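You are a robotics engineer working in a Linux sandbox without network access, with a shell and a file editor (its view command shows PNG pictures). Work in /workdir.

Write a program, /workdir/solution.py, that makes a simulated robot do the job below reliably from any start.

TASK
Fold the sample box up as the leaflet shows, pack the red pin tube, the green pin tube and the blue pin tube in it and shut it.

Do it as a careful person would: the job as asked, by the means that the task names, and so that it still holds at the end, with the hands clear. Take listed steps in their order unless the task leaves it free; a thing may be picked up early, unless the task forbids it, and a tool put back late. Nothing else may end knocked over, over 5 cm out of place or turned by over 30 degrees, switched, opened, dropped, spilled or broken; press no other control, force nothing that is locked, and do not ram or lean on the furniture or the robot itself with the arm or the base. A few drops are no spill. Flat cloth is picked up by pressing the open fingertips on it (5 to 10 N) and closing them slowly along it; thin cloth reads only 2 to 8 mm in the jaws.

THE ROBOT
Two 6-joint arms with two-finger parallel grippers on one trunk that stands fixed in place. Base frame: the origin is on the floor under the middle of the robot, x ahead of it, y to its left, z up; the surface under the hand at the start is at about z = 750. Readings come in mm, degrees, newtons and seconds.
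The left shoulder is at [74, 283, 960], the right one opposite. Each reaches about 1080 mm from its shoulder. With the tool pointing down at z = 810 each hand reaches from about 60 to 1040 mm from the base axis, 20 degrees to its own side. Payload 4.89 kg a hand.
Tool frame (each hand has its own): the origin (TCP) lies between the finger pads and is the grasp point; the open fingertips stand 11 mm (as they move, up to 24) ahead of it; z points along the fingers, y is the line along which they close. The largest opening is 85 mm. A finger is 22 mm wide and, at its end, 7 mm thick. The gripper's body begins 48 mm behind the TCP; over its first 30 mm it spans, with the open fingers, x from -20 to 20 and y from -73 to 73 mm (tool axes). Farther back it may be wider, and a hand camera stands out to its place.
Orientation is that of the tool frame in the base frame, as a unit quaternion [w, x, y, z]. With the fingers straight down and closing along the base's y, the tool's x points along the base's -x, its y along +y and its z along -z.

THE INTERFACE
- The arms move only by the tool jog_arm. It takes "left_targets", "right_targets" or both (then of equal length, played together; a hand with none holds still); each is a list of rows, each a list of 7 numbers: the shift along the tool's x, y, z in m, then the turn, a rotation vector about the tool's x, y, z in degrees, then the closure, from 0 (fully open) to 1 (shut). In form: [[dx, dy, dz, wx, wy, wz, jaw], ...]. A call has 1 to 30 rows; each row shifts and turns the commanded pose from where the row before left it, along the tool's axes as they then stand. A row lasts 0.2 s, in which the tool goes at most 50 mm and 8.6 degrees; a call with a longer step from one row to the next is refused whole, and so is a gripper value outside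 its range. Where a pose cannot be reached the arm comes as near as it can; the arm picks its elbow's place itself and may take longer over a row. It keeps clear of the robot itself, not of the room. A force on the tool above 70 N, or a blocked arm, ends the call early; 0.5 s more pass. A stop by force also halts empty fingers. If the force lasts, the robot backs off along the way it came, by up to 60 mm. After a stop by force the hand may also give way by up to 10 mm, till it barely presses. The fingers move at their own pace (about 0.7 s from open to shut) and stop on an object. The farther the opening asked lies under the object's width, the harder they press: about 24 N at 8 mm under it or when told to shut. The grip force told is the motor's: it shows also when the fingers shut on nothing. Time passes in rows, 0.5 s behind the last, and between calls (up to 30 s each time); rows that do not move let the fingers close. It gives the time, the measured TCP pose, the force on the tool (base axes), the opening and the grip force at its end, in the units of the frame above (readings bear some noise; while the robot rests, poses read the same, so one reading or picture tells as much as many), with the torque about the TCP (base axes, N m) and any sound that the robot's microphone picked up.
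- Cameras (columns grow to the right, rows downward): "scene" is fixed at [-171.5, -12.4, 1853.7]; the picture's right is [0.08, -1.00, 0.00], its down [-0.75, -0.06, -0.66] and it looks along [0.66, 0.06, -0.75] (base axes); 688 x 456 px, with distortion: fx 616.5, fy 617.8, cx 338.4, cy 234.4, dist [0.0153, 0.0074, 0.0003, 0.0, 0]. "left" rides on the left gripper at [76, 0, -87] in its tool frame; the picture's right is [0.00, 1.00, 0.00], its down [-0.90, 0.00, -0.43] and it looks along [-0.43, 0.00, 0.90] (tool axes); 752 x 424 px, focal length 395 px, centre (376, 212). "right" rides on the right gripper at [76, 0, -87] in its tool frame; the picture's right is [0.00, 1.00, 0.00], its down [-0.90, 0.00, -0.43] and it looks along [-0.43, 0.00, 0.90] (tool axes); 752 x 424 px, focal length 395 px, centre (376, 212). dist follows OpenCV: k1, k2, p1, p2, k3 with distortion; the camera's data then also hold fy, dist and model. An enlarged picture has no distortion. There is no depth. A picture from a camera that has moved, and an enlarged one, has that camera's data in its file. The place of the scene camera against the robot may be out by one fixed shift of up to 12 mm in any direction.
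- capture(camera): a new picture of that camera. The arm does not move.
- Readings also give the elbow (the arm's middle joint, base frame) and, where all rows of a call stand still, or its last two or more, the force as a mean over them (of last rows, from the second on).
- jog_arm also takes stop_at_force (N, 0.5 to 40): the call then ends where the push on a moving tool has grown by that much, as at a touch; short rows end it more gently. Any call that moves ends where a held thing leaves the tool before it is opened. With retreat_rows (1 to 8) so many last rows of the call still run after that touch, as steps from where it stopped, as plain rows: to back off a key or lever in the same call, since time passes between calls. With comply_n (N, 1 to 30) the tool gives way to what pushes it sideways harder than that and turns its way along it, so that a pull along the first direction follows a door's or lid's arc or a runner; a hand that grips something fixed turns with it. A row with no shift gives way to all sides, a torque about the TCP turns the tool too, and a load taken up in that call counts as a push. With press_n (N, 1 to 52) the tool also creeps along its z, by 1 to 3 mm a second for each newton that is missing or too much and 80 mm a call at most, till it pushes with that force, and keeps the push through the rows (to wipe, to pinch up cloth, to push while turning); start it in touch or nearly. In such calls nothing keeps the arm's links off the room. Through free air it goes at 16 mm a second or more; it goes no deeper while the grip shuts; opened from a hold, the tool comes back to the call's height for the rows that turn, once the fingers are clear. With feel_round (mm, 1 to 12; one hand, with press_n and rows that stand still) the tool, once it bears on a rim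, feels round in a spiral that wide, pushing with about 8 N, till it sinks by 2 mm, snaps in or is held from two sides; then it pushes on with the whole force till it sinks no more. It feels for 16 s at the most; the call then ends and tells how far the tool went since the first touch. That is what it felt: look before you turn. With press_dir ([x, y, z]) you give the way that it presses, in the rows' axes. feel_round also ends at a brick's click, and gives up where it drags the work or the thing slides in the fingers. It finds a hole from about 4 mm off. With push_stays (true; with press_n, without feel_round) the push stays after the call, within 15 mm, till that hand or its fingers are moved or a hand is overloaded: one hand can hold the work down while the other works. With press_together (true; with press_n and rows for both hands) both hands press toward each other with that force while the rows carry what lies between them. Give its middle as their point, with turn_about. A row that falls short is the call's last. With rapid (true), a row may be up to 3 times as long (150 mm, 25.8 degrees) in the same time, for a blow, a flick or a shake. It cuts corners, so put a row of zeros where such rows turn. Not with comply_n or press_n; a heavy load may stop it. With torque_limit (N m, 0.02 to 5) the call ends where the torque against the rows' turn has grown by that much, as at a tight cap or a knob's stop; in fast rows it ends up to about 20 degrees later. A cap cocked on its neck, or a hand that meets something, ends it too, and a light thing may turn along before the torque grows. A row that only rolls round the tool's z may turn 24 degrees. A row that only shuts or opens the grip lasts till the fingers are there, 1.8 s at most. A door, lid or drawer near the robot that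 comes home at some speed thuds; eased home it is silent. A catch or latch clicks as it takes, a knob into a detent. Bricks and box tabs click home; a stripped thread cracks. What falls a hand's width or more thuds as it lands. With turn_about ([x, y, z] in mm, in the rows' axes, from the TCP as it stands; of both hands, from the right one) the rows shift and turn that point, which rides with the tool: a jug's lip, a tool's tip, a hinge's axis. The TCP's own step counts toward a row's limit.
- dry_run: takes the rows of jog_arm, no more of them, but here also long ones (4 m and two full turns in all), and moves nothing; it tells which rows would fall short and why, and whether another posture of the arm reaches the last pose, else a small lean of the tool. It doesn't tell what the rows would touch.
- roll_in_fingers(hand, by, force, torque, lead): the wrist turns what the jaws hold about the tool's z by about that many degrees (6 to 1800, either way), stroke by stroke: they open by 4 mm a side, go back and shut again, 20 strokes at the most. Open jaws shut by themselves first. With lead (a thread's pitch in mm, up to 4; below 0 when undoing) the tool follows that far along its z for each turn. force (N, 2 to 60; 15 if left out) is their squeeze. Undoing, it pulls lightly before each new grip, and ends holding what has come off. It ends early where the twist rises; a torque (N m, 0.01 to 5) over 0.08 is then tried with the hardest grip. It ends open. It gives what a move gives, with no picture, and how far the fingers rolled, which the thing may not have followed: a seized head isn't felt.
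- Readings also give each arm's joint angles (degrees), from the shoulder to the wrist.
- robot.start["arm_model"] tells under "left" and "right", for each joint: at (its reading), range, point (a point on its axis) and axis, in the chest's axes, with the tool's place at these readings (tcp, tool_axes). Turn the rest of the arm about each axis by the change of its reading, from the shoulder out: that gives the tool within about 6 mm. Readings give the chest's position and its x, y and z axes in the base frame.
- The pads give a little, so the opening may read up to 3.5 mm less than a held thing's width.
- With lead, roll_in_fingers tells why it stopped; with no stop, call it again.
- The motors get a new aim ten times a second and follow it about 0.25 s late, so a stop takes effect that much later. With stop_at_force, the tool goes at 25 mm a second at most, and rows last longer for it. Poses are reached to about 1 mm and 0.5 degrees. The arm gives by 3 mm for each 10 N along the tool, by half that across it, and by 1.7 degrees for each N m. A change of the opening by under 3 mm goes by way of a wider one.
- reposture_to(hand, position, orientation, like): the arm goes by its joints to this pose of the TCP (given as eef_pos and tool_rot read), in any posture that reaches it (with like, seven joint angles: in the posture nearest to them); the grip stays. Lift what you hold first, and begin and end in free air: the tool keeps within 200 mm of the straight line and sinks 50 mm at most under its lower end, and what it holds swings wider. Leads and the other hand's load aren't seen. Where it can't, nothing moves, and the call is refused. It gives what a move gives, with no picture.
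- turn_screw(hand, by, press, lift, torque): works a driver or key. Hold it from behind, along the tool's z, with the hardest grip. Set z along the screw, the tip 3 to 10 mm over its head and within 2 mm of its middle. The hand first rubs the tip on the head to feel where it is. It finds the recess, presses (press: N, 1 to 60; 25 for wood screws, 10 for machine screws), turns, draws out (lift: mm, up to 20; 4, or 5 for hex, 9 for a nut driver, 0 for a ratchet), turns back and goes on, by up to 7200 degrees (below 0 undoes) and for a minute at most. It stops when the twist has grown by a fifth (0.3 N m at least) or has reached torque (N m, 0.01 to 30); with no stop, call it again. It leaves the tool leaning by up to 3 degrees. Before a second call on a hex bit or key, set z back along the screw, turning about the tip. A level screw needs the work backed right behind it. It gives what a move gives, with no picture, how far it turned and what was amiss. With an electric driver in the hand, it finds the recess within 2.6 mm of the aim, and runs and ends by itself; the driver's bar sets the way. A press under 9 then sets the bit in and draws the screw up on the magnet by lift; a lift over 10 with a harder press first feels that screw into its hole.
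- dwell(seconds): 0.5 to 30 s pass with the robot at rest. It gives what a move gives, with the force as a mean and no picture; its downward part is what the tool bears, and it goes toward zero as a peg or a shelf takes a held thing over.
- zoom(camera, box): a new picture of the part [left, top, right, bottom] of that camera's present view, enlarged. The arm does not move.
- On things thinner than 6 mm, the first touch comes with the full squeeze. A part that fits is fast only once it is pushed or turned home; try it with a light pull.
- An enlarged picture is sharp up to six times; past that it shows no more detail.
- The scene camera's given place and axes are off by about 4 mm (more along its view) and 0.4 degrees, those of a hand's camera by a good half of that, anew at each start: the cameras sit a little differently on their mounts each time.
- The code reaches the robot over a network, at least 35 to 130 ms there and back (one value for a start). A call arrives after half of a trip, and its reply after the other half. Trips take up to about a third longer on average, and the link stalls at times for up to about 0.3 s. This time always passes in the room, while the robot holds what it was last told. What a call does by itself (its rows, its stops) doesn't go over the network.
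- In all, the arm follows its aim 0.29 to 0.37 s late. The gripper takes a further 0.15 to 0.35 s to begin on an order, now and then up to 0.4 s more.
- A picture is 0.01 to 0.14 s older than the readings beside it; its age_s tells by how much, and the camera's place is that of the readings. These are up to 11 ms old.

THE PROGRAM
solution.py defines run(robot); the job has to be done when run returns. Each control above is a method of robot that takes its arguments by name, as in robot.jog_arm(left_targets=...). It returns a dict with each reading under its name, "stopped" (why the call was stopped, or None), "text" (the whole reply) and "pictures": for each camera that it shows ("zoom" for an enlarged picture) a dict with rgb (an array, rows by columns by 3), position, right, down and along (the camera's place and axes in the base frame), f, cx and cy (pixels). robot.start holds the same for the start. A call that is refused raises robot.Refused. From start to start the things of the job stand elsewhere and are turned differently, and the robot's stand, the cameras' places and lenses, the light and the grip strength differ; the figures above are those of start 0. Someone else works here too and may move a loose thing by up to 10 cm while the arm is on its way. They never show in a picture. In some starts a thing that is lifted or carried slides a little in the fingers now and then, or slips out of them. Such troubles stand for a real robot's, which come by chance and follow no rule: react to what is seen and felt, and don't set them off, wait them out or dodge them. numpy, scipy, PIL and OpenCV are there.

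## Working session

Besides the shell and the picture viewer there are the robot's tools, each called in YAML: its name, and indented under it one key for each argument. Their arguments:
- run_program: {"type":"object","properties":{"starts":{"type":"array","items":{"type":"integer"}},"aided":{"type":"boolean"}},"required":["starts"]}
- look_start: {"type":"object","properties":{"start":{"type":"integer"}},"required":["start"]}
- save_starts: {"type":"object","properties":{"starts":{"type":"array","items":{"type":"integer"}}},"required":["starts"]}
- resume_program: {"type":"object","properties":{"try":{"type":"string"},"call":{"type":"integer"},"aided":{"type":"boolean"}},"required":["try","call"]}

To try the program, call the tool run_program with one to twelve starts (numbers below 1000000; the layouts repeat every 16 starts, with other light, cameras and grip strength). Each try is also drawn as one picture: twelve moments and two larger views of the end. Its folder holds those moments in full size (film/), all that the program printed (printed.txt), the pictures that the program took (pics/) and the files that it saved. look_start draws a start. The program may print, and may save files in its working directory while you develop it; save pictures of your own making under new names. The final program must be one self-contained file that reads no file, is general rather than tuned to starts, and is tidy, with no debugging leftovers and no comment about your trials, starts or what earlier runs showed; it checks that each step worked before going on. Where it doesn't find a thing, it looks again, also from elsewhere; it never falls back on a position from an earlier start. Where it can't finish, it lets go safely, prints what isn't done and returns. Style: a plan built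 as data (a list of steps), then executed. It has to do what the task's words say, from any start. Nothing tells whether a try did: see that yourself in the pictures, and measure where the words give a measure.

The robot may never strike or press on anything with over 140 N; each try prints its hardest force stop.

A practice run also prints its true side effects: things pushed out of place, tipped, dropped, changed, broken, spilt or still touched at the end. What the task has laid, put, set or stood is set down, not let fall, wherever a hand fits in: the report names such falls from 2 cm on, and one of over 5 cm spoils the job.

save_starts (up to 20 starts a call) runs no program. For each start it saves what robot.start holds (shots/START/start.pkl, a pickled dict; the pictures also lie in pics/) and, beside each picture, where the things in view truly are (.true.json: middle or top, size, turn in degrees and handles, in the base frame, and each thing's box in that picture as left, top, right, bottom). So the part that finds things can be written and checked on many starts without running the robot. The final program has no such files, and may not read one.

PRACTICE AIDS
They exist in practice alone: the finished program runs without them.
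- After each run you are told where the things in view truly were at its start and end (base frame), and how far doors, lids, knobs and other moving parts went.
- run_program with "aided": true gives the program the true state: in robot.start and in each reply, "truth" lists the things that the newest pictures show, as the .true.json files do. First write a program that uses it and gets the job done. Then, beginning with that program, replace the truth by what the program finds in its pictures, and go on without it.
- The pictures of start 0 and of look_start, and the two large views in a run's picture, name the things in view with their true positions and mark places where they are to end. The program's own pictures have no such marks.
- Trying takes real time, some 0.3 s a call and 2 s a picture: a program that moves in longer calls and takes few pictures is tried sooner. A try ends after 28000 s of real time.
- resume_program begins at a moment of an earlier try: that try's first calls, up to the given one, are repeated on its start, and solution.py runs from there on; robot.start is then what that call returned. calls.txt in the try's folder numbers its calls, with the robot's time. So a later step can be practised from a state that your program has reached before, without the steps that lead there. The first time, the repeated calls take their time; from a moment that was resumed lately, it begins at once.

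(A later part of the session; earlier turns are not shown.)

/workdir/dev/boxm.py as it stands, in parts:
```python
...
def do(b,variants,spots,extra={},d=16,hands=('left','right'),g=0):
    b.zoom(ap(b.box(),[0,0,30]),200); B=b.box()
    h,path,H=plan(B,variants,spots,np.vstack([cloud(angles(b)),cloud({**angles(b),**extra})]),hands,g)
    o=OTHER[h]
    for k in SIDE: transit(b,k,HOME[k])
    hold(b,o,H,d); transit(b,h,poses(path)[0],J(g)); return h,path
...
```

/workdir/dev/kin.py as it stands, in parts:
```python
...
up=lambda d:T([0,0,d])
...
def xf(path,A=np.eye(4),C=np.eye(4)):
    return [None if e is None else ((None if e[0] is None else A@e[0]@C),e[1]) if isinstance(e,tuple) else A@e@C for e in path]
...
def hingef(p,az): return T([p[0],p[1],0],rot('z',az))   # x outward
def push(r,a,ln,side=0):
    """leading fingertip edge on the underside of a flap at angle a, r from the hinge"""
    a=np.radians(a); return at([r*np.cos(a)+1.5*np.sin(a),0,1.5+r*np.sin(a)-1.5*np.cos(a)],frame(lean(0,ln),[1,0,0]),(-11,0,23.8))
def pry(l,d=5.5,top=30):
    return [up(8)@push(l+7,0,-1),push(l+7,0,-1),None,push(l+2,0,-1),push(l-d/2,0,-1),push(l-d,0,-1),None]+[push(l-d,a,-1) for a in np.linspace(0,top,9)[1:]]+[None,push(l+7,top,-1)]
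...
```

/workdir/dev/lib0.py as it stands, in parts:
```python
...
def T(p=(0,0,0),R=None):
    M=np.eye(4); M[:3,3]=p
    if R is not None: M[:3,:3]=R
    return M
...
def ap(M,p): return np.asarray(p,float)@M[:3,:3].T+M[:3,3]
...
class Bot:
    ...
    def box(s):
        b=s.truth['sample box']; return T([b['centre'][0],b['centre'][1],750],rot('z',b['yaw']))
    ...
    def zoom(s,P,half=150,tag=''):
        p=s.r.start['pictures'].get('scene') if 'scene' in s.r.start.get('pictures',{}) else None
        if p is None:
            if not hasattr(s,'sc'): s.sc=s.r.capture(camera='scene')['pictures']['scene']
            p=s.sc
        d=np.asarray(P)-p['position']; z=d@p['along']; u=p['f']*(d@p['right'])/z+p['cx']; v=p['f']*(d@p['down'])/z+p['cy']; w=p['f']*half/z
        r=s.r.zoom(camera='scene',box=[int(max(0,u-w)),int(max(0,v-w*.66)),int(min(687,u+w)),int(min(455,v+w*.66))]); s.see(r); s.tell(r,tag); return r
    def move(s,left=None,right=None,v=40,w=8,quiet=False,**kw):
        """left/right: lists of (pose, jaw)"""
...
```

```bash
cd /workdir && cat dev/kin.py dev/boxm.py dev/e7.py dev/s dev/cam.py dev/tr.py
```

```text
SIDE={'left':1,'right':-1}
def ik(h,M):
    """joints (deg) in the start posture family, or None; also points."""
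    s=SIDE[h]; z=M[:3,2]; W=M[:3,3]-242.0*z
    d=W[:2]-[60,420*s]; r=np.hypot(*d)
    if r<130: return None
    phi=np.arctan2(d[1],d[0])+s*np.arcsin(134.0/r)
    u=np.array([np.cos(phi),np.sin(phi),0]); n=np.array([-u[1],u[0],0])
    a=np.cross(z,n); na=np.linalg.norm(a)
    if na<1e-3: return None
    a/=na
    P=W-100*a; px=(P[:2]-[60,420*s])@u[:2]; pz=P[2]-960
    L=np.hypot(px,pz); c=(L*L-425.**2-392.**2)/(2*425*392)
    q4=np.arccos(np.clip(c,-1,1))
    q2=np.arctan2(px,pz)-np.arctan2(392*np.sin(q4),425+392*np.cos(q4))
    pitch=np.arctan2(-a[2],a@u)
    q5=q2+q4-pitch
    q6=np.arccos(np.clip(-s*z@n,-1,1))
    q7=np.arctan2(a@M[:3,1],-a@M[:3,0])*-s
    return np.degrees([-s*phi,q2,0,q4,q5,q6,q7]),L
def ext(gap): return 24.0-(57.1-np.sqrt(57.1**2-(gap/2-6)**2))
def frame(z,x):
    z=unit(z); x=unit(np.asarray(x,float)-z*(z@np.asarray(x,float))); return np.c_[x,np.cross(z,x),z]
def lean(az,tilt):
    """tool z when the hand's top leans toward azimuth az by tilt"""
    a,t=np.radians([az,tilt]); return -np.array([np.cos(a)*np.sin(t),np.sin(a)*np.sin(t),np.cos(t)])
def at(p,R,pt=(0,0,23.8)): return T(p,R)@T(-np.asarray(pt,float))
def J(gap): return 1-gap/85
import sys,io
class Quiet:
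    def __enter__(s): s.o=sys.stdout; sys.stdout=open('log.txt','w')
    def __exit__(s,*a): sys.stdout.close(); sys.stdout=s.o
def run(robot):
    with Quiet(): main(robot)
up=lambda d:T([0,0,d])
def fk(h,q,full=False):
    s=SIDE[h]; q=np.radians(q); phi=-s*q[0]
    u=np.array([np.cos(phi),np.sin(phi),0]); n=np.array([-u[1],u[0],0]); k=np.array([0,0,1.])
    S=np.array([60,420*s,960.]); E=S+425*(u*np.sin(q[1])+k*np.cos(q[1])); P0=E+392*(u*np.sin(q[1]+q[3])+k*np.cos(q[1]+q[3]))
    P=P0-s*134*n; p=q[1]+q[3]-q[4]; a=u*np.cos(p)-k*np.sin(p); d=np.cross(n,a)
    z=d*np.sin(q[5])-s*n*np.cos(q[5]); W=P+100*a
    b=np.cross(z,-a); t=-s*q[6]
    x=-a*np.cos(t)+b*np.sin(t)
    M=T(W+242*z,np.c_[x,np.cross(z,x),z])
    return (M,S,E,P0,P,W,n) if full else M
LIM=np.array([[-170,170],[-95,112],[-1e3,1e3],[2,164],[-66,273],[12,168],[-175,175]])
def margin(h,M):
    r=ik(h,M)
    if r is None: return -999
    q,L=r
    return min((q-LIM[:,0]).min(),(LIM[:,1]-q).min(),812-L)
def hand_spheres(g):
    e=ext(g); S=[]
    for s in(-1,1):
        S+=[(0,s*(g/2+3),e-9,11),(0,s*(g/2+5),e-28,13),(0,s*(g/2+17),e-46,17),(0,s*(g*.3+36),e-67,18),(0,s*(52+g*.12),-62-.28*g,17),(0,s*20,-85,25)]
    S+=[(0,0,-62,25),(0,0,-120,41),(0,0,-160,41),(0,0,-200,42),(0,0,-242,48),(0,0,-270,42),(-40,0,-100,25),(82,0,-98,24),(55,0,-110,12)]
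    return np.array(S,float)
def spheres(h,M,g=0):
    S=hand_spheres(g); S[:,:3]=ap(M,S[:,:3]); q=ik(h,M)[0]; _,Sh,E,P0,P,W,n=fk(h,q,True); s=SIDE[h]
    X=[(*(P+W)/2,42),(*P,48),(*(P-s*25*n),42),(*(P+P0)/2,42),(*P0,48),(*E,62),(*(E-s*138*n),65)]+[(*(E+(P0-E)*f),42) for f in np.linspace(.15,.85,6)]
    return np.vstack([S,X])
def clear(L,R,gl=0,gr=0):
    a=spheres('left',L,gl); b=spheres('right',R,gr)
    return (np.linalg.norm(a[:,None,:3]-b[None,:,:3],axis=2)-a[:,None,3]-b[None,:,3]).min()
OTHER={'left':'right','right':'left'}
HOME={h:T([560,330*s,950],DOWN) for h,s in SIDE.items()}
def jpath(h,A,Bm):
    qa,qb=ik(h,A)[0],ik(h,Bm)[0]; n=int(max(abs(qa-qb).max()/7,np.linalg.norm(A[:3,3]-Bm[:3,3])/35))+2
    out=[]
    for f in np.linspace(0,1,n)[1:-1]:
        M=fk(h,qa+(qb-qa)*f); M[:3,3]=A[:3,3]+(Bm[:3,3]-A[:3,3])*f; out.append(M)
    return out+[Bm]
def transit(b,h,M,j=1,z=860,**kw):
    A=b.cmd[h]; A1=up(max(0,z-A[2,3]))@A; M1=up(max(0,z-M[2,3]))@M
    p=jpath(h,A1,M1)
    return b.move(**{h:[up(min(8,A1[2,3]-A[2,3]))@A,A1,(p[0],j)]+p[1:]+[up(min(12,M1[2,3]-M[2,3]))@M,up(min(4,M1[2,3]-M[2,3]))@M,M]},quiet=True,**kw)
def tipcorners(g=0):
    e=ext(g); return np.array([(x*a,y*(g/2+t),e-d) for a,t,d in((11,4.9,0),(7,12,7.5)) for x in(-1,1) for y in(-1,1)])
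def rest(p,R,g=0):
    """pose with tip centre over p[:2], lowest corner at p[2]"""
    M=at(p,R,(0,0,ext(g))); return up(p[2]-ap(M,tipcorners(g))[:,2].min())@M
FLIP=T(R=rot('z',180))
def poses(path): return [e[0] if isinstance(e,tuple) else e for e in path if e is not None and (not isinstance(e,tuple) or e[0] is not None)]
def xf(path,A=np.eye(4),C=np.eye(4)):
    return [None if e is None else ((None if e[0] is None else A@e[0]@C),e[1]) if isinstance(e,tuple) else A@e@C for e in path]
def best_hold(h,B,spots,path,g=0):
    P=poses(path); P=P[::max(1,len(P)//12)]; best=None
    So=[spheres(OTHER[h],M,g) for M in P]; So=np.vstack(So)
    for p in spots:
      for az in range(0,360,15):
        for tilt in (20,35,45):
          for sg in (1,-1):
            z=lean(az,tilt); M=B@rest(p,frame(z,sg*np.cross(z,[0,0,1])))
            if -M[:2,2]@unit([.7,-.7])>0.3: continue
            m=min(margin(h,M),margin(h,up(90)@M))
            if m<8: continue
            S=spheres(h,M); c=(np.linalg.norm(S[:,None,:3]-So[None,:,:3],axis=2)-S[:,None,3]-So[None,:,3]).min()
            sc=min(c,50)+min(m,30)*.2-tilt*.5
            if best is None or sc>best[0]: best=(sc,M,p,az,tilt,sg,round(m),round(c))
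    print('hold',h,best[2:]); return best[1]
def hold(b,h,M,d=14):
    transit(b,h,up(4)@M); b.move(**{h:[up(-d)@M,None]},v=4)
def pick_flip(h,path):
    c=[(min(margin(h,M) for M in poses(p)),i,p) for i,p in enumerate((path,xf(path,C=FLIP)))]
    print('margins',h,[round(x[0]) for x in c])
    return path if c[0][0]>8 else max(c)[2]
def hingef(p,az): return T([p[0],p[1],0],rot('z',az))   # x outward
def push(r,a,ln,side=0):
    """leading fingertip edge on the underside of a flap at angle a, r from the hinge"""
    a=np.radians(a); return at([r*np.cos(a)+1.5*np.sin(a),0,1.5+r*np.sin(a)-1.5*np.cos(a)],frame(lean(0,ln),[1,0,0]),(-11,0,23.8))
def pry(l,d=5.5,top=30):
    return [up(8)@push(l+7,0,-1),push(l+7,0,-1),None,push(l+2,0,-1),push(l-d/2,0,-1),push(l-d,0,-1),None]+[push(l-d,a,-1) for a in np.linspace(0,top,9)[1:]]+[None,push(l+7,top,-1)]
def swing(l,r,top,ln=25):
    return [push(l+7,0,-1),None,push(l,0,-1),push(l-3,0,-1)]+[push(np.interp(a,[0,30,55],[l-3,l-7,r]),a,np.interp(a,[0,30],[-1,ln])) for a in np.arange(4,top,5)]+[push(r,top,ln),None,None]
def ear(sx,sy,top,r=34):
    out=[]
    for a in list(np.arange(-12,top,12))+[top]:
        t=np.radians(a); d=np.array([-sx*np.sin(t),sy*np.cos(t),0]); n=np.array([sx*np.cos(t),sy*np.sin(t),0])
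        T1=np.radians(top); R=frame([0,0,-1],[sx*np.cos(T1),sy*np.sin(T1),0])
        sup=(tipcorners()@R.T@n).max()
        out.append(at(np.array([96.5*sx,53*sy,11])+r*d+(1.5+sup)*n,R))
    return out+[None,None,T(14*n)@out[-1]]
def mirror(P): return [(-x,y) for x,y in P][::-1]
def sym(P): return list(P)+mirror(P)
SIDEP=[(96.5,-54.5),(134.2,-54.5),(134.2,54.5),(96.5,54.5)]
FEAR=[(99.5,-53.1),(99.5,-102),(122.3,-102),(132.3,-82.5),(132.3,-53.1)]
BEAR=[(99.5,53.1),(132.3,53.1),(132.3,79),(122.3,98.5),(99.5,98.5)]
WING=[(92,101.3),(99,102.7),(106,108),(113,117),(121.7,133),(121.7,178.5),(92,190)]
PANELS={'base':(None,None,None,sym([(96.5,-56.6),(96.5,56.6)])),
 'front wall':('base',(0,-56.6),-90,sym([(97.8,-94.7),(97.8,-56.6)])),
 'wall top':('front wall',(0,-94.7),-90,sym([(93,-101.4),(93.2,-94.7)])),
 'inner wall':('wall top',(0,-101.4),-90,sym([(35.7,-137),(37.3,-140),(68.5,-140),(70.5,-137),(90.5,-137),(93,-101.4)])),
 'back wall':('base',(0,56.6),90,sym([(96.3,56.6),(96.3,94.6)])),
 'lid':('back wall',(0,94.6),90,sym([(92.6,94.6),(92.6,197.5)])),
 'lid flap':('lid',(0,197.5),90,sym([(87,197.5),(76,226.4)]))}
for nm,s,f in (('right',1,list),('left',-1,mirror)):
    PANELS[nm+' side']=('base',(96.5*s,0),90-90*s,f(SIDEP))
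    PANELS[nm+' front ear']=(nm+' side',(116*s,-53.1),-90,f(FEAR))
    PANELS[nm+' back ear']=(nm+' side',(116*s,53.1),90,f(BEAR))
    PANELS[nm+' lid wing']=('lid',(92*s,155),90-90*s,f(WING))
def panel_poses(ang):
    out={}
    for n,(par,p,az,_) in PANELS.items():
        if par is None: out[n]=T([0,0,1.5]); continue
        a=np.radians(az); out[n]=out[par]@about([p[0],p[1],0],[np.sin(a),-np.cos(a),0],ang.get(n,0))
    return out
def _samples(poly):
    P=np.array(poly,float); pts=[]
    for a,b in zip(P,np.roll(P,-1,0)): pts+=list(np.linspace(a,b,int(np.linalg.norm(b-a)/4)+2)[:-1])
    for x in np.arange(P[:,0].min()+6,P[:,0].max(),9):
        for y in np.arange(P[:,1].min()+6,P[:,1].max(),9):
            if cv2.pointPolygonTest(P.astype(np.float32),(x,y),True)>3: pts.append((x,y))
    return np.c_[np.array(pts),np.zeros(len(pts))]
SAMPLES={n:_samples(v[3]) for n,v in PANELS.items()}
def cloud(ang,skip=()):
    PP=panel_poses(ang); C=np.vstack([ap(PP[n],SAMPLES[n]) for n in PANELS if n not in skip]); return C[C[:,2]>7]
def hand_parts(g):
    e=ext(g); h=g/2; k=(54+.1*g,-60-.28*g)
    return np.array([(-11,11,h+3,e-3,h+3,e-35,3),(-7,7,h+8,e-11,h+8,e-40,4.8),(-14.5,14.5,h+7,e-44,h+26,e-49,7),(-17.5,17.5,h+26,e-49,*k,7),(-19.5,19.5,h*.7+9,e-54-.03*g,13,-76,6),
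      (-12,12,0,-66,15,-85,22),(-10,10,30,-80,*k,8),(-37.5,37.5,0,-135,0,-260,37.5),(-30,30,0,-108,30,-108,8),(-53,-28,0,-96,0,-104,18),(63,100,0,-95,0,-100,17)],float)
def hand_dist(M,C,g=0):
    if len(C)==0: return 99.
    L=ap(inv(M),C); H=hand_parts(g)
    p=np.c_[abs(L[:,1]),L[:,2]][:,None]-H[None,:,2:4]; d=H[:,4:6]-H[:,2:4]
    t=np.clip((p*d).sum(-1)/(d*d).sum(-1),0,1)
    a=np.linalg.norm(p-t[...,None]*d,axis=-1)-H[:,6]; bx=np.maximum(H[:,0]-L[:,:1],L[:,:1]-H[:,1])
    return (np.hypot(np.maximum(a,0),np.maximum(bx,0))+np.minimum(np.maximum(a,bx),0)).min()-1.5
def angles(b): return {n:t['now'] for n,t in b.truth.items() if 'now' in t}
def plan(B,variants,spots,C,hands=('left','right'),g=0):
    best=None
    for h in hands:
        o=OTHER[h]; Hs=[]
        for p in spots:
          for az in range(0,360,20):
            for tilt in (15,27,40):
              for sg in (1,-1):
                z=lean(az,tilt); Ml=rest(p,frame(z,sg*np.cross(z,[0,0,1]))); M=B@Ml
                if -M[:2,2]@unit([.7,-.7])>0.3: continue
                m=min(margin(o,M),margin(o,up(90)@M))
                if m<8 or hand_dist(Ml,C)<6: continue
                Hs.append((M,spheres(o,M),m,tilt,p,az))
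        for i,v in enumerate(variants):
          for fl in (0,1):
            path=xf(v,B,FLIP if fl else np.eye(4)); P=poses(path)
            mp=min(margin(h,M) for M in P+[up(80)@P[0],up(60)@P[-1]])
            q7=np.array([ik(h,M)[0][6] for M in P])
            if mp<6 or (len(P)>1 and abs(np.diff(q7)).max()>100): continue
            So=np.vstack([spheres(h,M,g) for M in P[::max(1,len(P)//12)]+P[-1:]])
            for M,S,m,tilt,p,az in Hs:
                c=(np.linalg.norm(S[:,None,:3]-So[None,:,:3],axis=2)-S[:,None,3]-So[None,:,3]).min()
                sc=min(c,40)+min(m,mp,30)*.3-tilt*.3-3*i
                if best is None or sc>best[0]: best=(sc,h,path,M,(i,fl,p,az,tilt,round(m),round(mp),round(c)))
    print('plan',best[1],best[4]); return best[1:4]
def do(b,variants,spots,extra={},d=16,hands=('left','right'),g=0):
    b.zoom(ap(b.box(),[0,0,30]),200); B=b.box()
    h,path,H=plan(B,variants,spots,np.vstack([cloud(angles(b)),cloud({**angles(b),**extra})]),hands,g)
    o=OTHER[h]
    for k in SIDE: transit(b,k,HOME[k])
    hold(b,o,H,d); transit(b,h,poses(path)[0],J(g)); return h,path
def ear(sx,sy,top,r=36,back=60,ln=8):
    out=[]
    for a in list(np.arange(-45,top,10))+[top,top,top]+list(np.arange(top-15,back,-15))+[back]:
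        t=np.radians(a); d=np.array([-sx*np.sin(t),sy*np.cos(t),0]); n=np.array([sx*np.cos(t),sy*np.sin(t),0])
        T1=np.radians(top); R=frame(unit(-n*np.tan(np.radians(ln))-[0,0,1]),[sx*np.cos(T1),sy*np.sin(T1),0])
        sup=((tipcorners()-[0,0,23.8])@R.T@-n).max()
        out.append(rest(np.array([96.5*sx,53.1*sy,np.interp(a,[0,60],[8,12])])+r*d+(1.5+sup)*n,R))
    return out
def steps(b,h,path,n,C,half=130,v=8):
    for i in range(0,len(path),n):
        r=b.move(**{h:path[i:i+n]+[None]},v=v); b.zoom(C,half,str(i+n))
        if r['stopped']: break
def main(robot):
    b=Bot(robot); B=b.box()
    G=B@rest([0,0,3],DOWN@rot('z',0),0); transit(b,'left',up(4)@G); b.move(left=[up(-11)@G,None],v=3)
    b.move(left=[T([-75,-50,-11])@G,None],v=8); b.move(left=[up(40)@b.cmd['left']],v=10)
    for sx,nm in ((-1,'left'),(1,'right')):
        top=145 if sx<0 else 175
        p1=pry(37.5,9,50); p2=[push(46,5,8),push(27,12,8)]+[T([-4,0,0])@push(30,t,8 if t<140 else 0) for t in np.arange(15,top+1,10)]+[None,None]; p3=[push(30,t,8) for t in np.arange(140,55,-15)]
        h,p=do(b,[xf(p1+p2+p3,hingef((96.5*sx,0),90-90*sx))],[(-40*sx,0,3),(-40*sx,-25,3)])
        C=ap(b.box(),[0,0,30])
        for i,q in enumerate((p[:len(p1)],p[len(p1):-len(p3)],p[-len(p3):])):
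            b.move(**{h:q},v=8); b.zoom(C,150)
            if i==1 and sx<0: print(robot.dwell(seconds=20)[h+'_force']); b.zoom(C,150)
    for sx in (-1,1):
      for sy in (-1,1):
        h,p=do(b,[ear(sx,sy,155 if sy<0 else 170)],[(-40*sx,0,3),(-40*sx,25,3),(-40*sx,-25,3),(0,-25*sy,3)],d=6)
        n=len(p)-8
        for q in (p[:n],p[n:]): b.move(**{h:q},v=10); b.zoom(C,150)
    for k in SIDE: transit(b,k,HOME[k])
    b.zoom(C,170)
#!/bin/bash
d=$(ls -d /workdir/runs/* | tail -1); cat $d/log.txt | cut -c1-220; python3 /workdir/dev/show.py "$@"
import numpy as np, cv2, pickle, json
def project(p,P):
    P=np.asarray(P,float); d=P-np.asarray(p['position'])
    z=d@np.asarray(p['along']); x=d@np.asarray(p['right'])/z; y=d@np.asarray(p['down'])/z
    if p.get('dist') is not None:
        k1,k2,p1,p2,k3=p['dist']; r2=x*x+y*y; k=1+k1*r2+k2*r2*r2+k3*r2**3
        x,y=x*k+2*p1*x*y+p2*(r2+2*x*x), y*k+p1*(r2+2*y*y)+2*p2*x*y
    return np.stack([p['f']*x+p['cx'],p.get('fy',p['f'])*y+p['cy']],-1)
def rect(p,x0,x1,y0,y1,res,z=750):
    xs=np.arange(x1,x0,-res); ys=np.arange(y1,y0,-res)
    X,Y=np.meshgrid(xs,ys,indexing='ij')
    uv=project(p,np.stack([X,Y,np.full_like(X,z,dtype=float)],-1)).astype(np.float32)
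    return cv2.remap(np.ascontiguousarray(p['rgb'][:,:,::-1]),uv[...,0],uv[...,1],cv2.INTER_LINEAR)
def start(s): return pickle.load(open(f'/workdir/shots/{s}/start.pkl','rb'))
def loadpic(f):
    p=json.load(open(f[:-4]+'.json')); p['rgb']=cv2.imread(f)[:,:,::-1].copy()
    for k in ('position','right','down','along'): p[k]=np.array(p[k])
    return p
import json, numpy as np, pickle
def things(s):
    T={}
    for c in ('scene','left','right'):
        for t in json.load(open(f'/workdir/shots/{s}/pics/000_{c}.true.json'))['things']:
            T[t['name']]=t
    return T
if __name__=='__main__':
  for s in range(16):
    T=things(s)
    b=T['sample box']
    d=pickle.load(open(f'/workdir/shots/{s}/start.pkl','rb'))
    print(s,b['centre'],b['size'],b['yaw'],T['sample box inside']['size'],d['chest position'],d['left_eef_pos'],d['right_eef_pos'])
    for n,t in T.items():
        if 'sample box' not in n: print('    ',n,t.get('centre'),t.get('size'),t.get('yaw'))
  for s in range(16):
    T=things(s); b=T['sample box']
    a=np.radians(b['yaw']); R=np.array([[np.cos(a),np.sin(a),0],[-np.sin(a),np.cos(a),0],[0,0,1]])
    print(s,b['size'])
    if s<4:
      for n in sorted(T):
        t=T[n]
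        if 'pivot' in t: print('   ',n, np.round(R@(np.array(t['centre'])-b['centre'])), np.round(R@(np.array(t['pivot'])-b['centre'])), np.round(R@t['axis'],1), [np.round(R@(np.array(h)-b['centre'])) for h in t.get('handles',[])],t['now'],t['shut_open'])
```

View /workdir/dev/v.png

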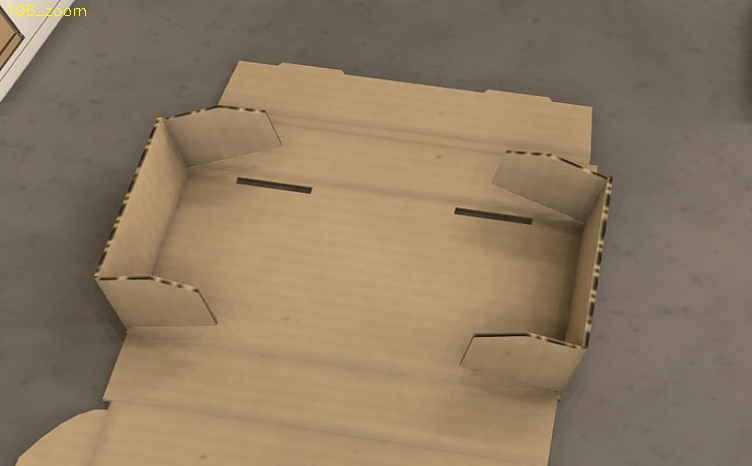

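View /workdir/start0/pics/000_scene.png

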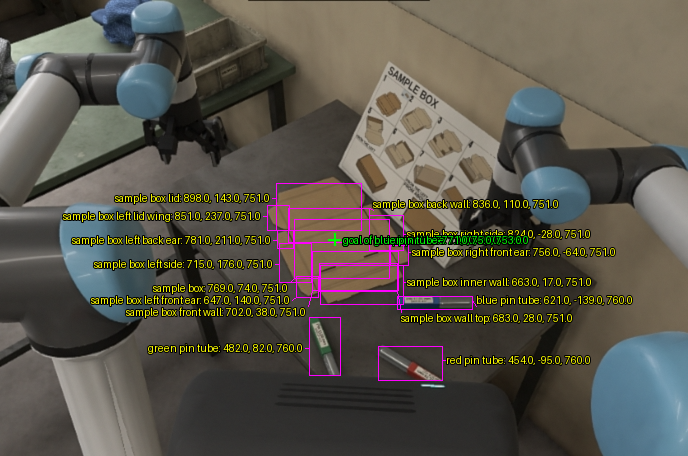

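View /workdir/dev/w.png

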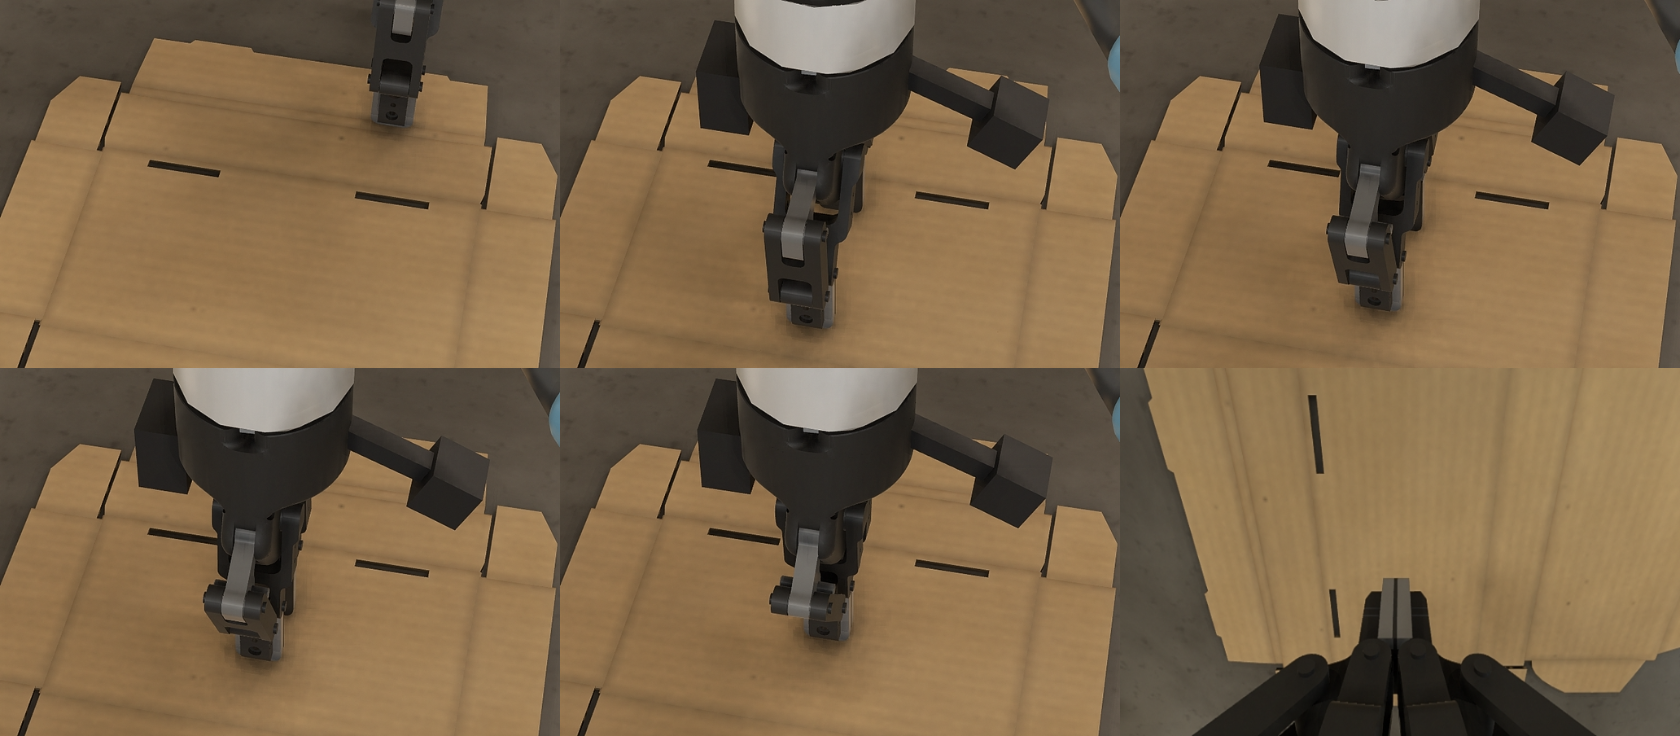

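```bash
cd /workdir && cat dev/show.py; ls runs/013_start9; cat runs/013_start9/log.txt | cut -c1-220; cat shots/9/pics/000_scene.true.json | head -c 5000
```

```text
import sys,glob,cv2,numpy as np,os
d=sorted(glob.glob('/workdir/runs/*'))[-1]
args=sys.argv[1:]
if args and args[0].isdigit() and len(args[0])==3: d=glob.glob(f'/workdir/runs/{args.pop(0)}_*')[0]
print(d)
pat=args[0] if args else 'zoom'
fs=sorted(glob.glob(f'{d}/pics/*{pat}.png'))
if len(args)>1: fs=eval('np.array(fs)['+args[1]+']').tolist()
if fs:
    n=len(fs); c=1 if n==1 else 2 if n<=4 else 3 if n<=9 else 4; w={1:752,2:600,3:480,4:400}[c]
    ims=[]
    for f in fs:
        i=cv2.imread(f); i=cv2.resize((255*(i/255.)**0.75).astype(np.uint8),(w,int(w*.62)),interpolation=cv2.INTER_AREA); cv2.putText(i,os.path.basename(f)[:-4],(5,15),0,.5,(0,255,255),1); ims.append(i)
    while len(ims)%c: ims.append(ims[0]*0)
    cv2.imwrite('/workdir/dev/v.png',np.vstack([np.hstack(ims[i:i+c]) for i in range(0,len(ims),c)]))
calls.txt
film
film.png
log.txt
pics
printed.txt
solution.py
  t=5.7 left pos [758.2 124.4 776.5] err [-0.8  -0.6  10.82] 0.2deg F [-7.0, 1.5, 21.5] gap 0.2 21.3 
  t=9.1 left pos [687.3  77.5 776.5] err [ 3.3   2.5  10.82] 0.8deg F [5.0, 4.3, 18.5] gap 0.2 22.4 
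  t=10.7 left pos [684.   75.5 805. ] err [ 0.    0.5  -0.68] 0.1deg F [-0.2, 0.0, 0.7] gap 0.2 26.5 
 |  | [([706.0, 89.0, 751.0], -41.0, 0)]
plan left (0, 0, (40, 0, 3), 0, 15, 43, 47, 47)
  t=24.5 right pos [740.4  59.3 775.6] err [-0.41  0.56 14.45] 0.3deg F [-10.5, -4.2, 29.7] gap 0.1 26.0 
  t=33.0 left pos [602.7 178.1 808.9] err [-0.03 -0.67  0.29] 0.2deg F [0.3, -0.2, -0.2] gap 0.2 25.8 
 | LS 16 | [([711.0, 88.0, 751.0], -40.0, 0)]
  t=38.6 left pos [643.5 142.3 795.2] err [-2.28  0.96  1.46] 0.3deg F [-5.4, 5.0, 4.0] gap 0.2 22.2 
 | LBE -8, LFE -8, LS 138 | [([711.0, 88.0, 751.0], -40.0, 0)]
[-3.5, 3.4, 3.0]
 | LBE -10, LFE -10, LS 139 | [([712.0, 88.0, 751.0], -40.0, 0)]
  t=61.5 left pos [611.2 171.  800.9] err [-0.66  0.16  0.81] 0.1deg F [-0.8, 0.2, 0.3] gap 0.2 25.5 
 | LS 83 | [([712.0, 88.0, 751.0], -40.0, 0)]
 | LS 83 | [([712.0, 88.0, 751.0], -40.0, 0)]
plan right (0, 0, (-40, 0, 3), 120, 27, 51, 33, 39)
  t=77.5 left pos [683.6 126.3 774.4] err [ 0.37  2.   14.07] 0.7deg F [-8.2, 2.0, 32.1] gap 0.2 25.7 
  t=92.3 right pos [816.4   0.2 809.7] err [-0.42  0.16  1.09] 0.3deg F [-0.8, 0.4, -0.7] gap 0.1 25.5 
 | LS 83, RS 17 | [([711.0, 88.0, 751.0], -41.0, 0)]
  t=98.6 right pos [772.2  37.3 791.8] err [ 3.71 -3.3  12.39] 0.5deg F [5.3, -7.7, 18.3] gap 0.1 22.2 
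 | LS 83, RBE -43, RFE -43, RS 151 | [([711.0, 89.0, 751.0], -41.0, 0)]
  t=101.0 right pos [806.4   6.6 800.7] err [-1.16 -1.22  0.61] 0.2deg F [0.3, -0.9, -0.8] gap 0.1 25.7 
 | LS 83, RBE -28, RFE -28, RS 79 | [([711.0, 89.0, 751.0], -41.0, 0)]
 | LS 83, RBE -28, RFE -28, RS 79 | [([711.0, 89.0, 751.0], -41.0, 0)]
plan right (0, 0, (40, 0, 3), 80, 40, 38, 61, 41)
  t=123.6 left pos [753.5  73.3 773.2] err [0.48 0.96 4.91] 0.3deg F [-3.5, 0.1, 12.4] gap 0.2 25.7 
  t=137.1 right pos [643.2 111.7 786.5] err [ 0.6  -0.86 -0.48] 0.4deg F [0.9, 0.7, 0.1] gap 0.1 26.1 
 | LFE 153, LS 81, RBE -28, RFE -28, RS 79 | [([711.0, 89.0, 751.0], -41.0, 0)]
  t=140.4 right pos [599.3  72.5 785.9] err [-0.46 -0.43 -0.36] 0.2deg F [-1.2, 0.2, -1.2] gap 0.1 25.8 
 | LFE 80, LS 79, RBE -28, RFE -28, RS 79 | [([711.0, 89.0, 751.0], -41.0, 0)]
 | LFE 80, LS 79, RBE -28, RFE -28, RS 79 | [([711.0, 89.0, 751.0], -41.0, 0)]
plan left (0, 1, (40, -25, 3), 280, 27, 49, 56, 39)
  t=167.1 right pos [719.5  34.8 775.3] err [0.25 0.13 4.97] 0.2deg F [-3.0, -1.1, 8.0] gap 0.1 25.4 
  t=175.9 left pos [667.3 153.7 787.2] err [-0.6   0.25  0.22] 0.1deg F [0.3, 0.3, 0.0] gap 0.2 25.7 
 | LBE 167, LFE 80, LS 78, RBE -28, RFE -28, RS 79 | [([712.0, 89.0, 751.0], -41.0, 0)]
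  t=179.4 left pos [711.6 202.4 786.2] err [-0.04 -0.06 -0.41] 0.2deg F [0.1, -0.1, 0.3] gap 0.2 25.2 
 | LBE 88, LFE 80, LS 78, RFE -28, RS 79 | [([712.0, 89.0, 751.0], -41.0, 0)]
 | LBE 88, LFE 80, LS 78, RFE -28, RS 79 | [([712.0, 89.0, 751.0], -41.0, 0)]
plan right (0, 1, (-40, 25, 3), 200, 15, 63, 27, 20)
  t=200.4 left pos [693.  137.5 776.1] err [0.51 1.19 4.95] 0.2deg F [-1.5, 2.6, 7.9] gap 0.2 26.7 
  t=211.7 right pos [743.9  26.2 786.4] err [-0.95  1.66 -0.58] 0.3deg F [-0.5, 0.1, -0.2] gap 0.1 25.9 
 | LBE 88, LFE 80, LS 78, RBE -28, RFE 150, RS 78 | [([712.0, 88.0, 751.0], -41.0, 0)]
  t=215.0 right pos [712.2 -22.6 787.3] err [0.63 0.79 1.04] 0.3deg F [0.3, -0.5, 0.1] gap 0.1 25.2 
 | LBE 88, LFE 80, LS 78, RFE 78, RS 78 | [([712.0, 88.0, 751.0], -41.0, 0)]
 | LBE 88, LFE 80, LS 78, RFE 78, RS 78 | [([712.0, 88.0, 751.0], -41.0, 0)]
plan left (0, 0, (0, -25, 3), 240, 40, 60, 13, 26)
  t=241.3 right pos [680.8  64.8 773.4] err [-0.4   0.62  5.11] 0.5deg F [-0.5, 0.1, 6.2] gap 0.1 25.7 
  t=251.6 left pos [782.4  55.5 788.1] err [0.57 1.21 1.12] 0.2deg F [-0.5, 1.0, 0.2] gap 0.2 25.7 
 | LBE 88, LFE 80, LS 78, RBE 165, RFE 78, RS 71 | [([712.0, 88.0, 751.0], -41.0, 0)]
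  t=255.1 left pos [824.  105.  787.4] err [-0.27  0.57  0.79] 0.2deg F [0.2, 0.2, -0.2] gap 0.2 25.8 
 | LFE 80, LS 78, RBE 87, RFE 78, RS 71 | [([712.0, 88.0, 751.0], -41.0, 0)]
 | LBE 88, LFE 80, LS 78, RBE 87 | [([712.0, 88.0, 751.0], -41.0, 0)]
{"time_s": 0.0, "things": [{"name": "sample box", "centre": [759.0, 125.0, 751.0], "size": [193.0, 113.0, 3.0], "yaw": -41.0, "tilt": 0, "foot_top_z": [750.0, 753.0], "box": [273, 263, 385, 327]}, {"name": "red pin tube", "centre": [641.0, -198.0, 760.0], "size": [160.0, 20.0, 20.0], "yaw": 42.0, "tilt": 0, "foot_top_z": [750.0, 770.0], "box": [293, 156, 324, 201]}, {"name": "sample box inside", "top": [760.0, 126.0, 753.0], "size": [166.0, 76.0], "yaw": -41.0}, {"name": "green pin tube", "centre": [420.0, 26.0, 760.0], "size": [160.0, 20.0, 20.0], "yaw": -129.0, "tilt": 0, "foot_top_z": [750.0, 770.0], "box": [435, 178, 445, 230]}, {"name": "blue pin tube", "centre": [544.0, -150.0, 760.0], "size": [160.0, 20.0, 20.0], "yaw": -153.0, "tilt": 0, "foot_top_z": [750.0, 770.0], "box": [332, 158, 374, 199]}, {"name": "sample box left front ear", "centre": [622.0, 141.0, 751.0], "handles": [[616.0, 123.0, 751.0]], "moves": "turns", "axis": [-0.76, 0.65, 0.0], "pivot": [636.0, 160.0, 751.0], "now": 0.0, "shut_open": [90.0, 0.0], "box": [387, 261, 405, 282]}, {"name": "sample box left side", "centre": [671.0, 200.0, 751.0], "moves": "turns", "axis": [0.65, 0.76, 0.0], "pivot": [686.0, 187.0, 751.0], "now": 0.0, "shut_open": [90.0, 0.0], "box": [378, 280, 404, 329]}, {"name": "sample box left back ear", "centre": [720.0, 257.0, 751.0], "handles": [[737.0, 263.0, 751.0]], "moves": "turns", "axis": [0.76, -0.65, 0.0], "pivot": [706.0, 241.0, 751.0], "now": 0.0, "shut_open": [90.0, 0.0], "box": [376, 325, 398, 350]}, {"name": "sample box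 wall top", "centre": [696.0, 50.0, 751.0], "moves": "turns", "axis": [-0.76, 0.65, 0.0], "pivot": [698.0, 53.0, 751.0], "now": -0.0, "shut_open": [90.0, 0.0], "box": [296, 248, 386, 263]}, {"name": "sample box inner wall", "centre": [681.0, 33.0, 751.0], "handles": [[674.0, 25.0, 751.0]], "moves": "turns", "axis": [-0.76, 0.65, 0.0], "pivot": [693.0, 48.0, 751.0], "now": 0.0, "shut_open": [90.0, 0.0], "box": [296, 236, 387, 261]}, {"name": "sample box front wall", "centre": [710.0, 67.0, 751.0], "moves": "turns", "axis": [-0.76, 0.65, 0.0], "pivot": [723.0, 82.0, 751.0], "now": -0.0, "shut_open": [90.0, 0.0], "box": [289, 249, 389, 278]}, {"name": "sample box left lid wing", "centre": [776.0, 306.0, 751.0], "handles": [[775.0, 318.0, 751.0]], "moves": "turns", "axis": [0.65, 0.76, 0.0], "pivot": [785.0, 296.0, 751.0], "now": 0.0, "shut_open": [90.0, 0.0], "box": [364, 347, 386, 398]}, {"name": "sample box back wall", "centre": [809.0, 182.0, 751.0], "moves": "turns", "axis": [0.76, -0.65, 0.0], "pivot": [796.0, 168.0, 751.0], "now": -0.0, "shut_open": [90.0, 0.0], "box": [267, 309, 377, 346]}, {"name": "sample box lid", "centre": [854.0, 236.0, 751.0], "moves": "turns", "axis": [0.76, -0.65, 0.0], "pivot": [821.0, 197.0, 751.0], "now": -0.0, "shut_open": [90.0, 0.0], "box": [249, 327, 372, 402]}, {"name": "sample box right front ear", "centre": [797.0, -9.0, 751.0], "handles": [[783.0, -19.0, 751.0]], "moves": "turns", "axis": [-0.76, 0.65, 0.0], "pivot": [813.0, 9.0, 751.0], "now": 0.0, "shut_open": [90.0, 0.0], "box": [272, 245, 294, 264]}, {"name": "sample box right side", "centre": [847.0, 50.0, 751.0], "moves": "turns", "axis": [-0.65, -0.76, 0.0], "pivot": [833.0, 62.0, 751.0], "now": 0.0, "shut_open": [90.0, 0.0], "box": [254, 262, 289, 308]}]}
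```

```bash
cd /workdir && cat > dev/e8.py <<'EOF'
def main(robot):
    b=Bot(robot); b.zoom([712,88,780],200)
    p1=pry(80.4,9,35)
    p2=[push(90,3,8),push(62,6,8)]+[T([-2,0,0])@push(66,t,8) for t in np.arange(10,91,10)]+[None,None]
    p3=[T([-5,0,38])@push(27,t,8) for t in np.arange(90,181,10)]+[None,None]
    p4=[up(60)@p3[-3]]
    h,p=do(b,[xf(p1+p2+p3+p4,hingef((x,-56.6),-90)) for x in (0,20,-20)],[(x,y,3) for x in (-50,0,50) for y in (15,35)],extra={'front wall':90,'wall top':45,'inner wall':45})
    C=ap(b.box(),[0,-40,30]); i=0
    for n in (10,len(p1)-12,2,len(p2),5,len(p3)-5,1):
        b.move(**{h:p[i:i+n]+[None]},v=8); b.zoom(C,150); i+=n
EOF
cat > dev/mk <<'EOF'
#!/bin/bash
cd /workdir; cat dev/lib0.py dev/kin.py dev/boxm.py dev/$1.py > solution.py
EOF
chmod +x dev/mk; dev/mk e8
```

```text
(no output)
```

resume_program:
  try: "013_start9"
  call: 81
  aided: true

```text
start 9: the program ran to its end; ended at 305 s after 23 calls; force stops 0; side effects: sample box is still touched; picture: runs/014_start9/film.png
truly, at the start (base frame, mm): sample box middle [759.0, 125.0, 751.0], turned -41.0 degrees; red pin tube middle [641.0, -198.0, 760.0], turned 42.0 degrees; sample box inside top [760.0, 126.0, 753.0], turned -41.0 degrees; green pin tube middle [420.0, 26.0, 760.0], turned -129.0 degrees; blue pin tube middle [544.0, -150.0, 760.0], turned -153.0 degrees; sample box left front ear middle [622.0, 141.0, 751.0], turned to 0.0 degrees (shut 90.0, open 0.0); sample box left side middle [671.0, 200.0, 751.0], turned to 0.0 degrees (shut 90.0, open 0.0); sample box left back ear middle [720.0, 257.0, 751.0], turned to 0.0 degrees (shut 90.0, open 0.0); sample box wall top middle [696.0, 50.0, 751.0], turned to -0.0 degrees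 (shut 90.0, open 0.0); sample box inner wall middle [681.0, 33.0, 751.0], turned to 0.0 degrees (shut 90.0, open 0.0); sample box front wall middle [710.0, 67.0, 751.0], turned to -0.0 degrees (shut 90.0, open 0.0); sample box left lid wing middle [776.0, 306.0, 751.0], turned to 0.0 degrees (shut 90.0, open 0.0); sample box back wall middle [809.0, 182.0, 751.0], turned to -0.0 degrees (shut 90.0, open 0.0); sample box lid middle [854.0, 236.0, 751.0], turned to -0.0 degrees (shut 90.0, open 0.0); sample box right front ear middle [797.0, -9.0, 751.0], turned to 0.0 degrees (shut 90.0, open 0.0); sample box right side middle [847.0, 50.0, 751.0], turned to 0.0 degrees (shut 90.0, open 0.0)
truly, at the end (base frame, mm): sample box middle [715.0, 89.0, 751.0], turned -41.0 degrees; red pin tube middle [641.0, -198.0, 760.0], turned 42.0 degrees; sample box inside top [716.0, 91.0, 753.0], turned -41.0 degrees; green pin tube middle [420.0, 26.0, 760.0], turned -129.0 degrees; blue pin tube middle [544.0, -150.0, 760.0], turned -153.0 degrees; sample box right back ear middle [813.0, 76.0, 776.0], turned to 86.9 degrees (shut 90.0, open 0.0); sample box back wall middle [765.0, 146.0, 751.0], turned to 0.2 degrees (shut 90.0, open 0.0); sample box right side middle [792.0, 21.0, 770.0], turned to 71.3 degrees (shut 90.0, open 0.0); sample box right front ear middle [737.0, -7.0, 777.0], turned to 78.4 degrees (shut 90.0, open 0.0); sample box lid middle [812.0, 199.0, 752.0], turned to -0.2 degrees (shut 90.0, open 0.0); sample box right lid wing middle [893.0, 131.0, 752.0], turned to -0.0 degrees (shut 90.0, open 0.0); sample box left back ear middle [691.0, 182.0, 775.0], turned to 88.3 degrees (shut 90.0, open 0.0); sample box left front ear middle [619.0, 98.0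, 775.0], turned to 79.8 degrees (shut 90.0, open 0.0); sample box front wall middle [665.0, 33.0, 752.0], turned to 0.3 degrees (shut 90.0, open 0.0); sample box wall top middle [650.0, 16.0, 752.0], turned to -0.0 degrees (shut 90.0, open 0.0); sample box inner wall middle [636.0, -1.0, 752.0], turned to 0.2 degrees (shut 90.0, open 0.0)
truly, parts that move: sample box left front ear turns from 90 (shut) to 0 (open) degrees: 0 at the start, -9.7 to 152.7 on the way, 79.8 at the end; sample box left side turns from 90 (shut) to 0 (open) degrees: 0 at the start, 0 to 138.8 on the way, 77.5 at the end; sample box left back ear turns from 90 (shut) to 0 (open) degrees: 0 at the start, -9.6 to 167.3 on the way, 88.3 at the end; sample box wall top turns from 90 (shut) to 0 (open) degrees: -0 at the start, -0 to 6.8 on the way, -0 at the end; sample box inner wall turns from 90 (shut) to 0 (open) degrees: 0 at the start, 0 to 6.2 on the way, 0.2 at the end; sample box front wall turns from 90 (shut) to 0 (open) degrees: -0 at the start, -0 to 4.8 on the way, 0.3 at the end; sample box left lid wing turns from 90 (shut) to 0 (open) degrees: 0 at the start, 0 to 0.1 on the way, 0.1 at the end; sample box back wall turns from 90 (shut) to 0 (open) degrees: -0 at the start, -0 to 0.3 on the way, 0.2 at the end
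```

```bash
cd /workdir && dev/s zoom -7:
```

```text
 | LBE 88, LFE 80, LS 78, RBE 87 | [([712.0, 88.0, 751.0], -41.0, 0)]
 | LBE 88, LFE 80, LS 78, RBE 87 | [([712.0, 88.0, 751.0], -41.0, 0)]
plan right (0, 0, (50, 35, 3), 120, 27, 51, 64, 41)
  t=279.6 left pos [777.   93.  774.6] err [ 2.25  0.83 14.27] 0.6deg F [-4.7, 3.0, 22.8] gap 0.2 25.9 
  t=286.5 right pos [616.7 -16.7 791.2] err [-5.38 -1.26  0.96] 0.8deg F [-9.9, -8.3, 1.9] gap 0.0 22.0 
 | FW 5, IW 6, LBE 88, LFE 80, RBE 87, RFE 78, RS 71, WT 7 | [([716.0, 90.0, 751.0], -41.0, 0)]
  t=288.5 right pos [625.9  -7.3 816.9] err [-3.09  0.19  1.69] 0.5deg F [0.5, 0.3, 0.3] gap 0.0 26.3 
 | LBE 88, LFE 80, RBE 87, RFE 78, RS 71 | [([716.0, 90.0, 751.0], -41.0, 0)]
  t=290.2 right pos [619.2 -16.5 826. ] err [-1.19  0.89  1.61] 0.5deg F [0.2, 0.0, -0.1] gap 0.0 25.7 
 | LBE 88, LFE 80, RBE 87, RFE 78, RS 71 | [([716.0, 90.0, 751.0], -41.0, 0)]
  t=297.1 right pos [663.9  34.7 841.1] err [-1.98 -0.24  1.56] 0.5deg F [0.8, -0.3, 0.5] gap 0.0 25.5 
  t=298.0 right pos [664.   34.7 841.2] err [-1.88 -0.24  1.66] 0.5deg F [-0.7, -0.2, -0.1] gap 0.0 25.4 
 | LBE 88, LFE 80, RBE 87, RFE 78, RS 71 | [([715.0, 90.0, 751.0], -41.0, 0)]
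  t=300.1 right pos [676.5  51.3 835.5] err [-2.96  0.73  2.32] 0.5deg F [-0.2, 0.1, 0.0] gap 0.0 26.3 
 | LBE 88, LFE 80, RBE 87, RFE 78, RS 71 | [([715.0, 90.0, 751.0], -41.0, 0)]
  t=302.5 right pos [683.8  60.4 815. ] err [-2.74  1.69  1.96] 0.5deg F [-0.3, -0.3, -0.9] gap 0.0 25.5 
 | LFE 80, LS 78, RBE 87, RFE 78, RS 71 | [([715.0, 89.0, 751.0], -41.0, 0)]
  t=305.1 right pos [683.4  58.9 875.5] err [-3.14  0.19  2.46] 0.5deg F [-0.1, -0.3, -1.3] gap 0.0 25.9 
 | LBE 88, LFE 80, RBE 87, RFE 78, RS 71 | [([715.0, 89.0, 751.0], -41.0, 0)]
/workdir/runs/014_start9
```

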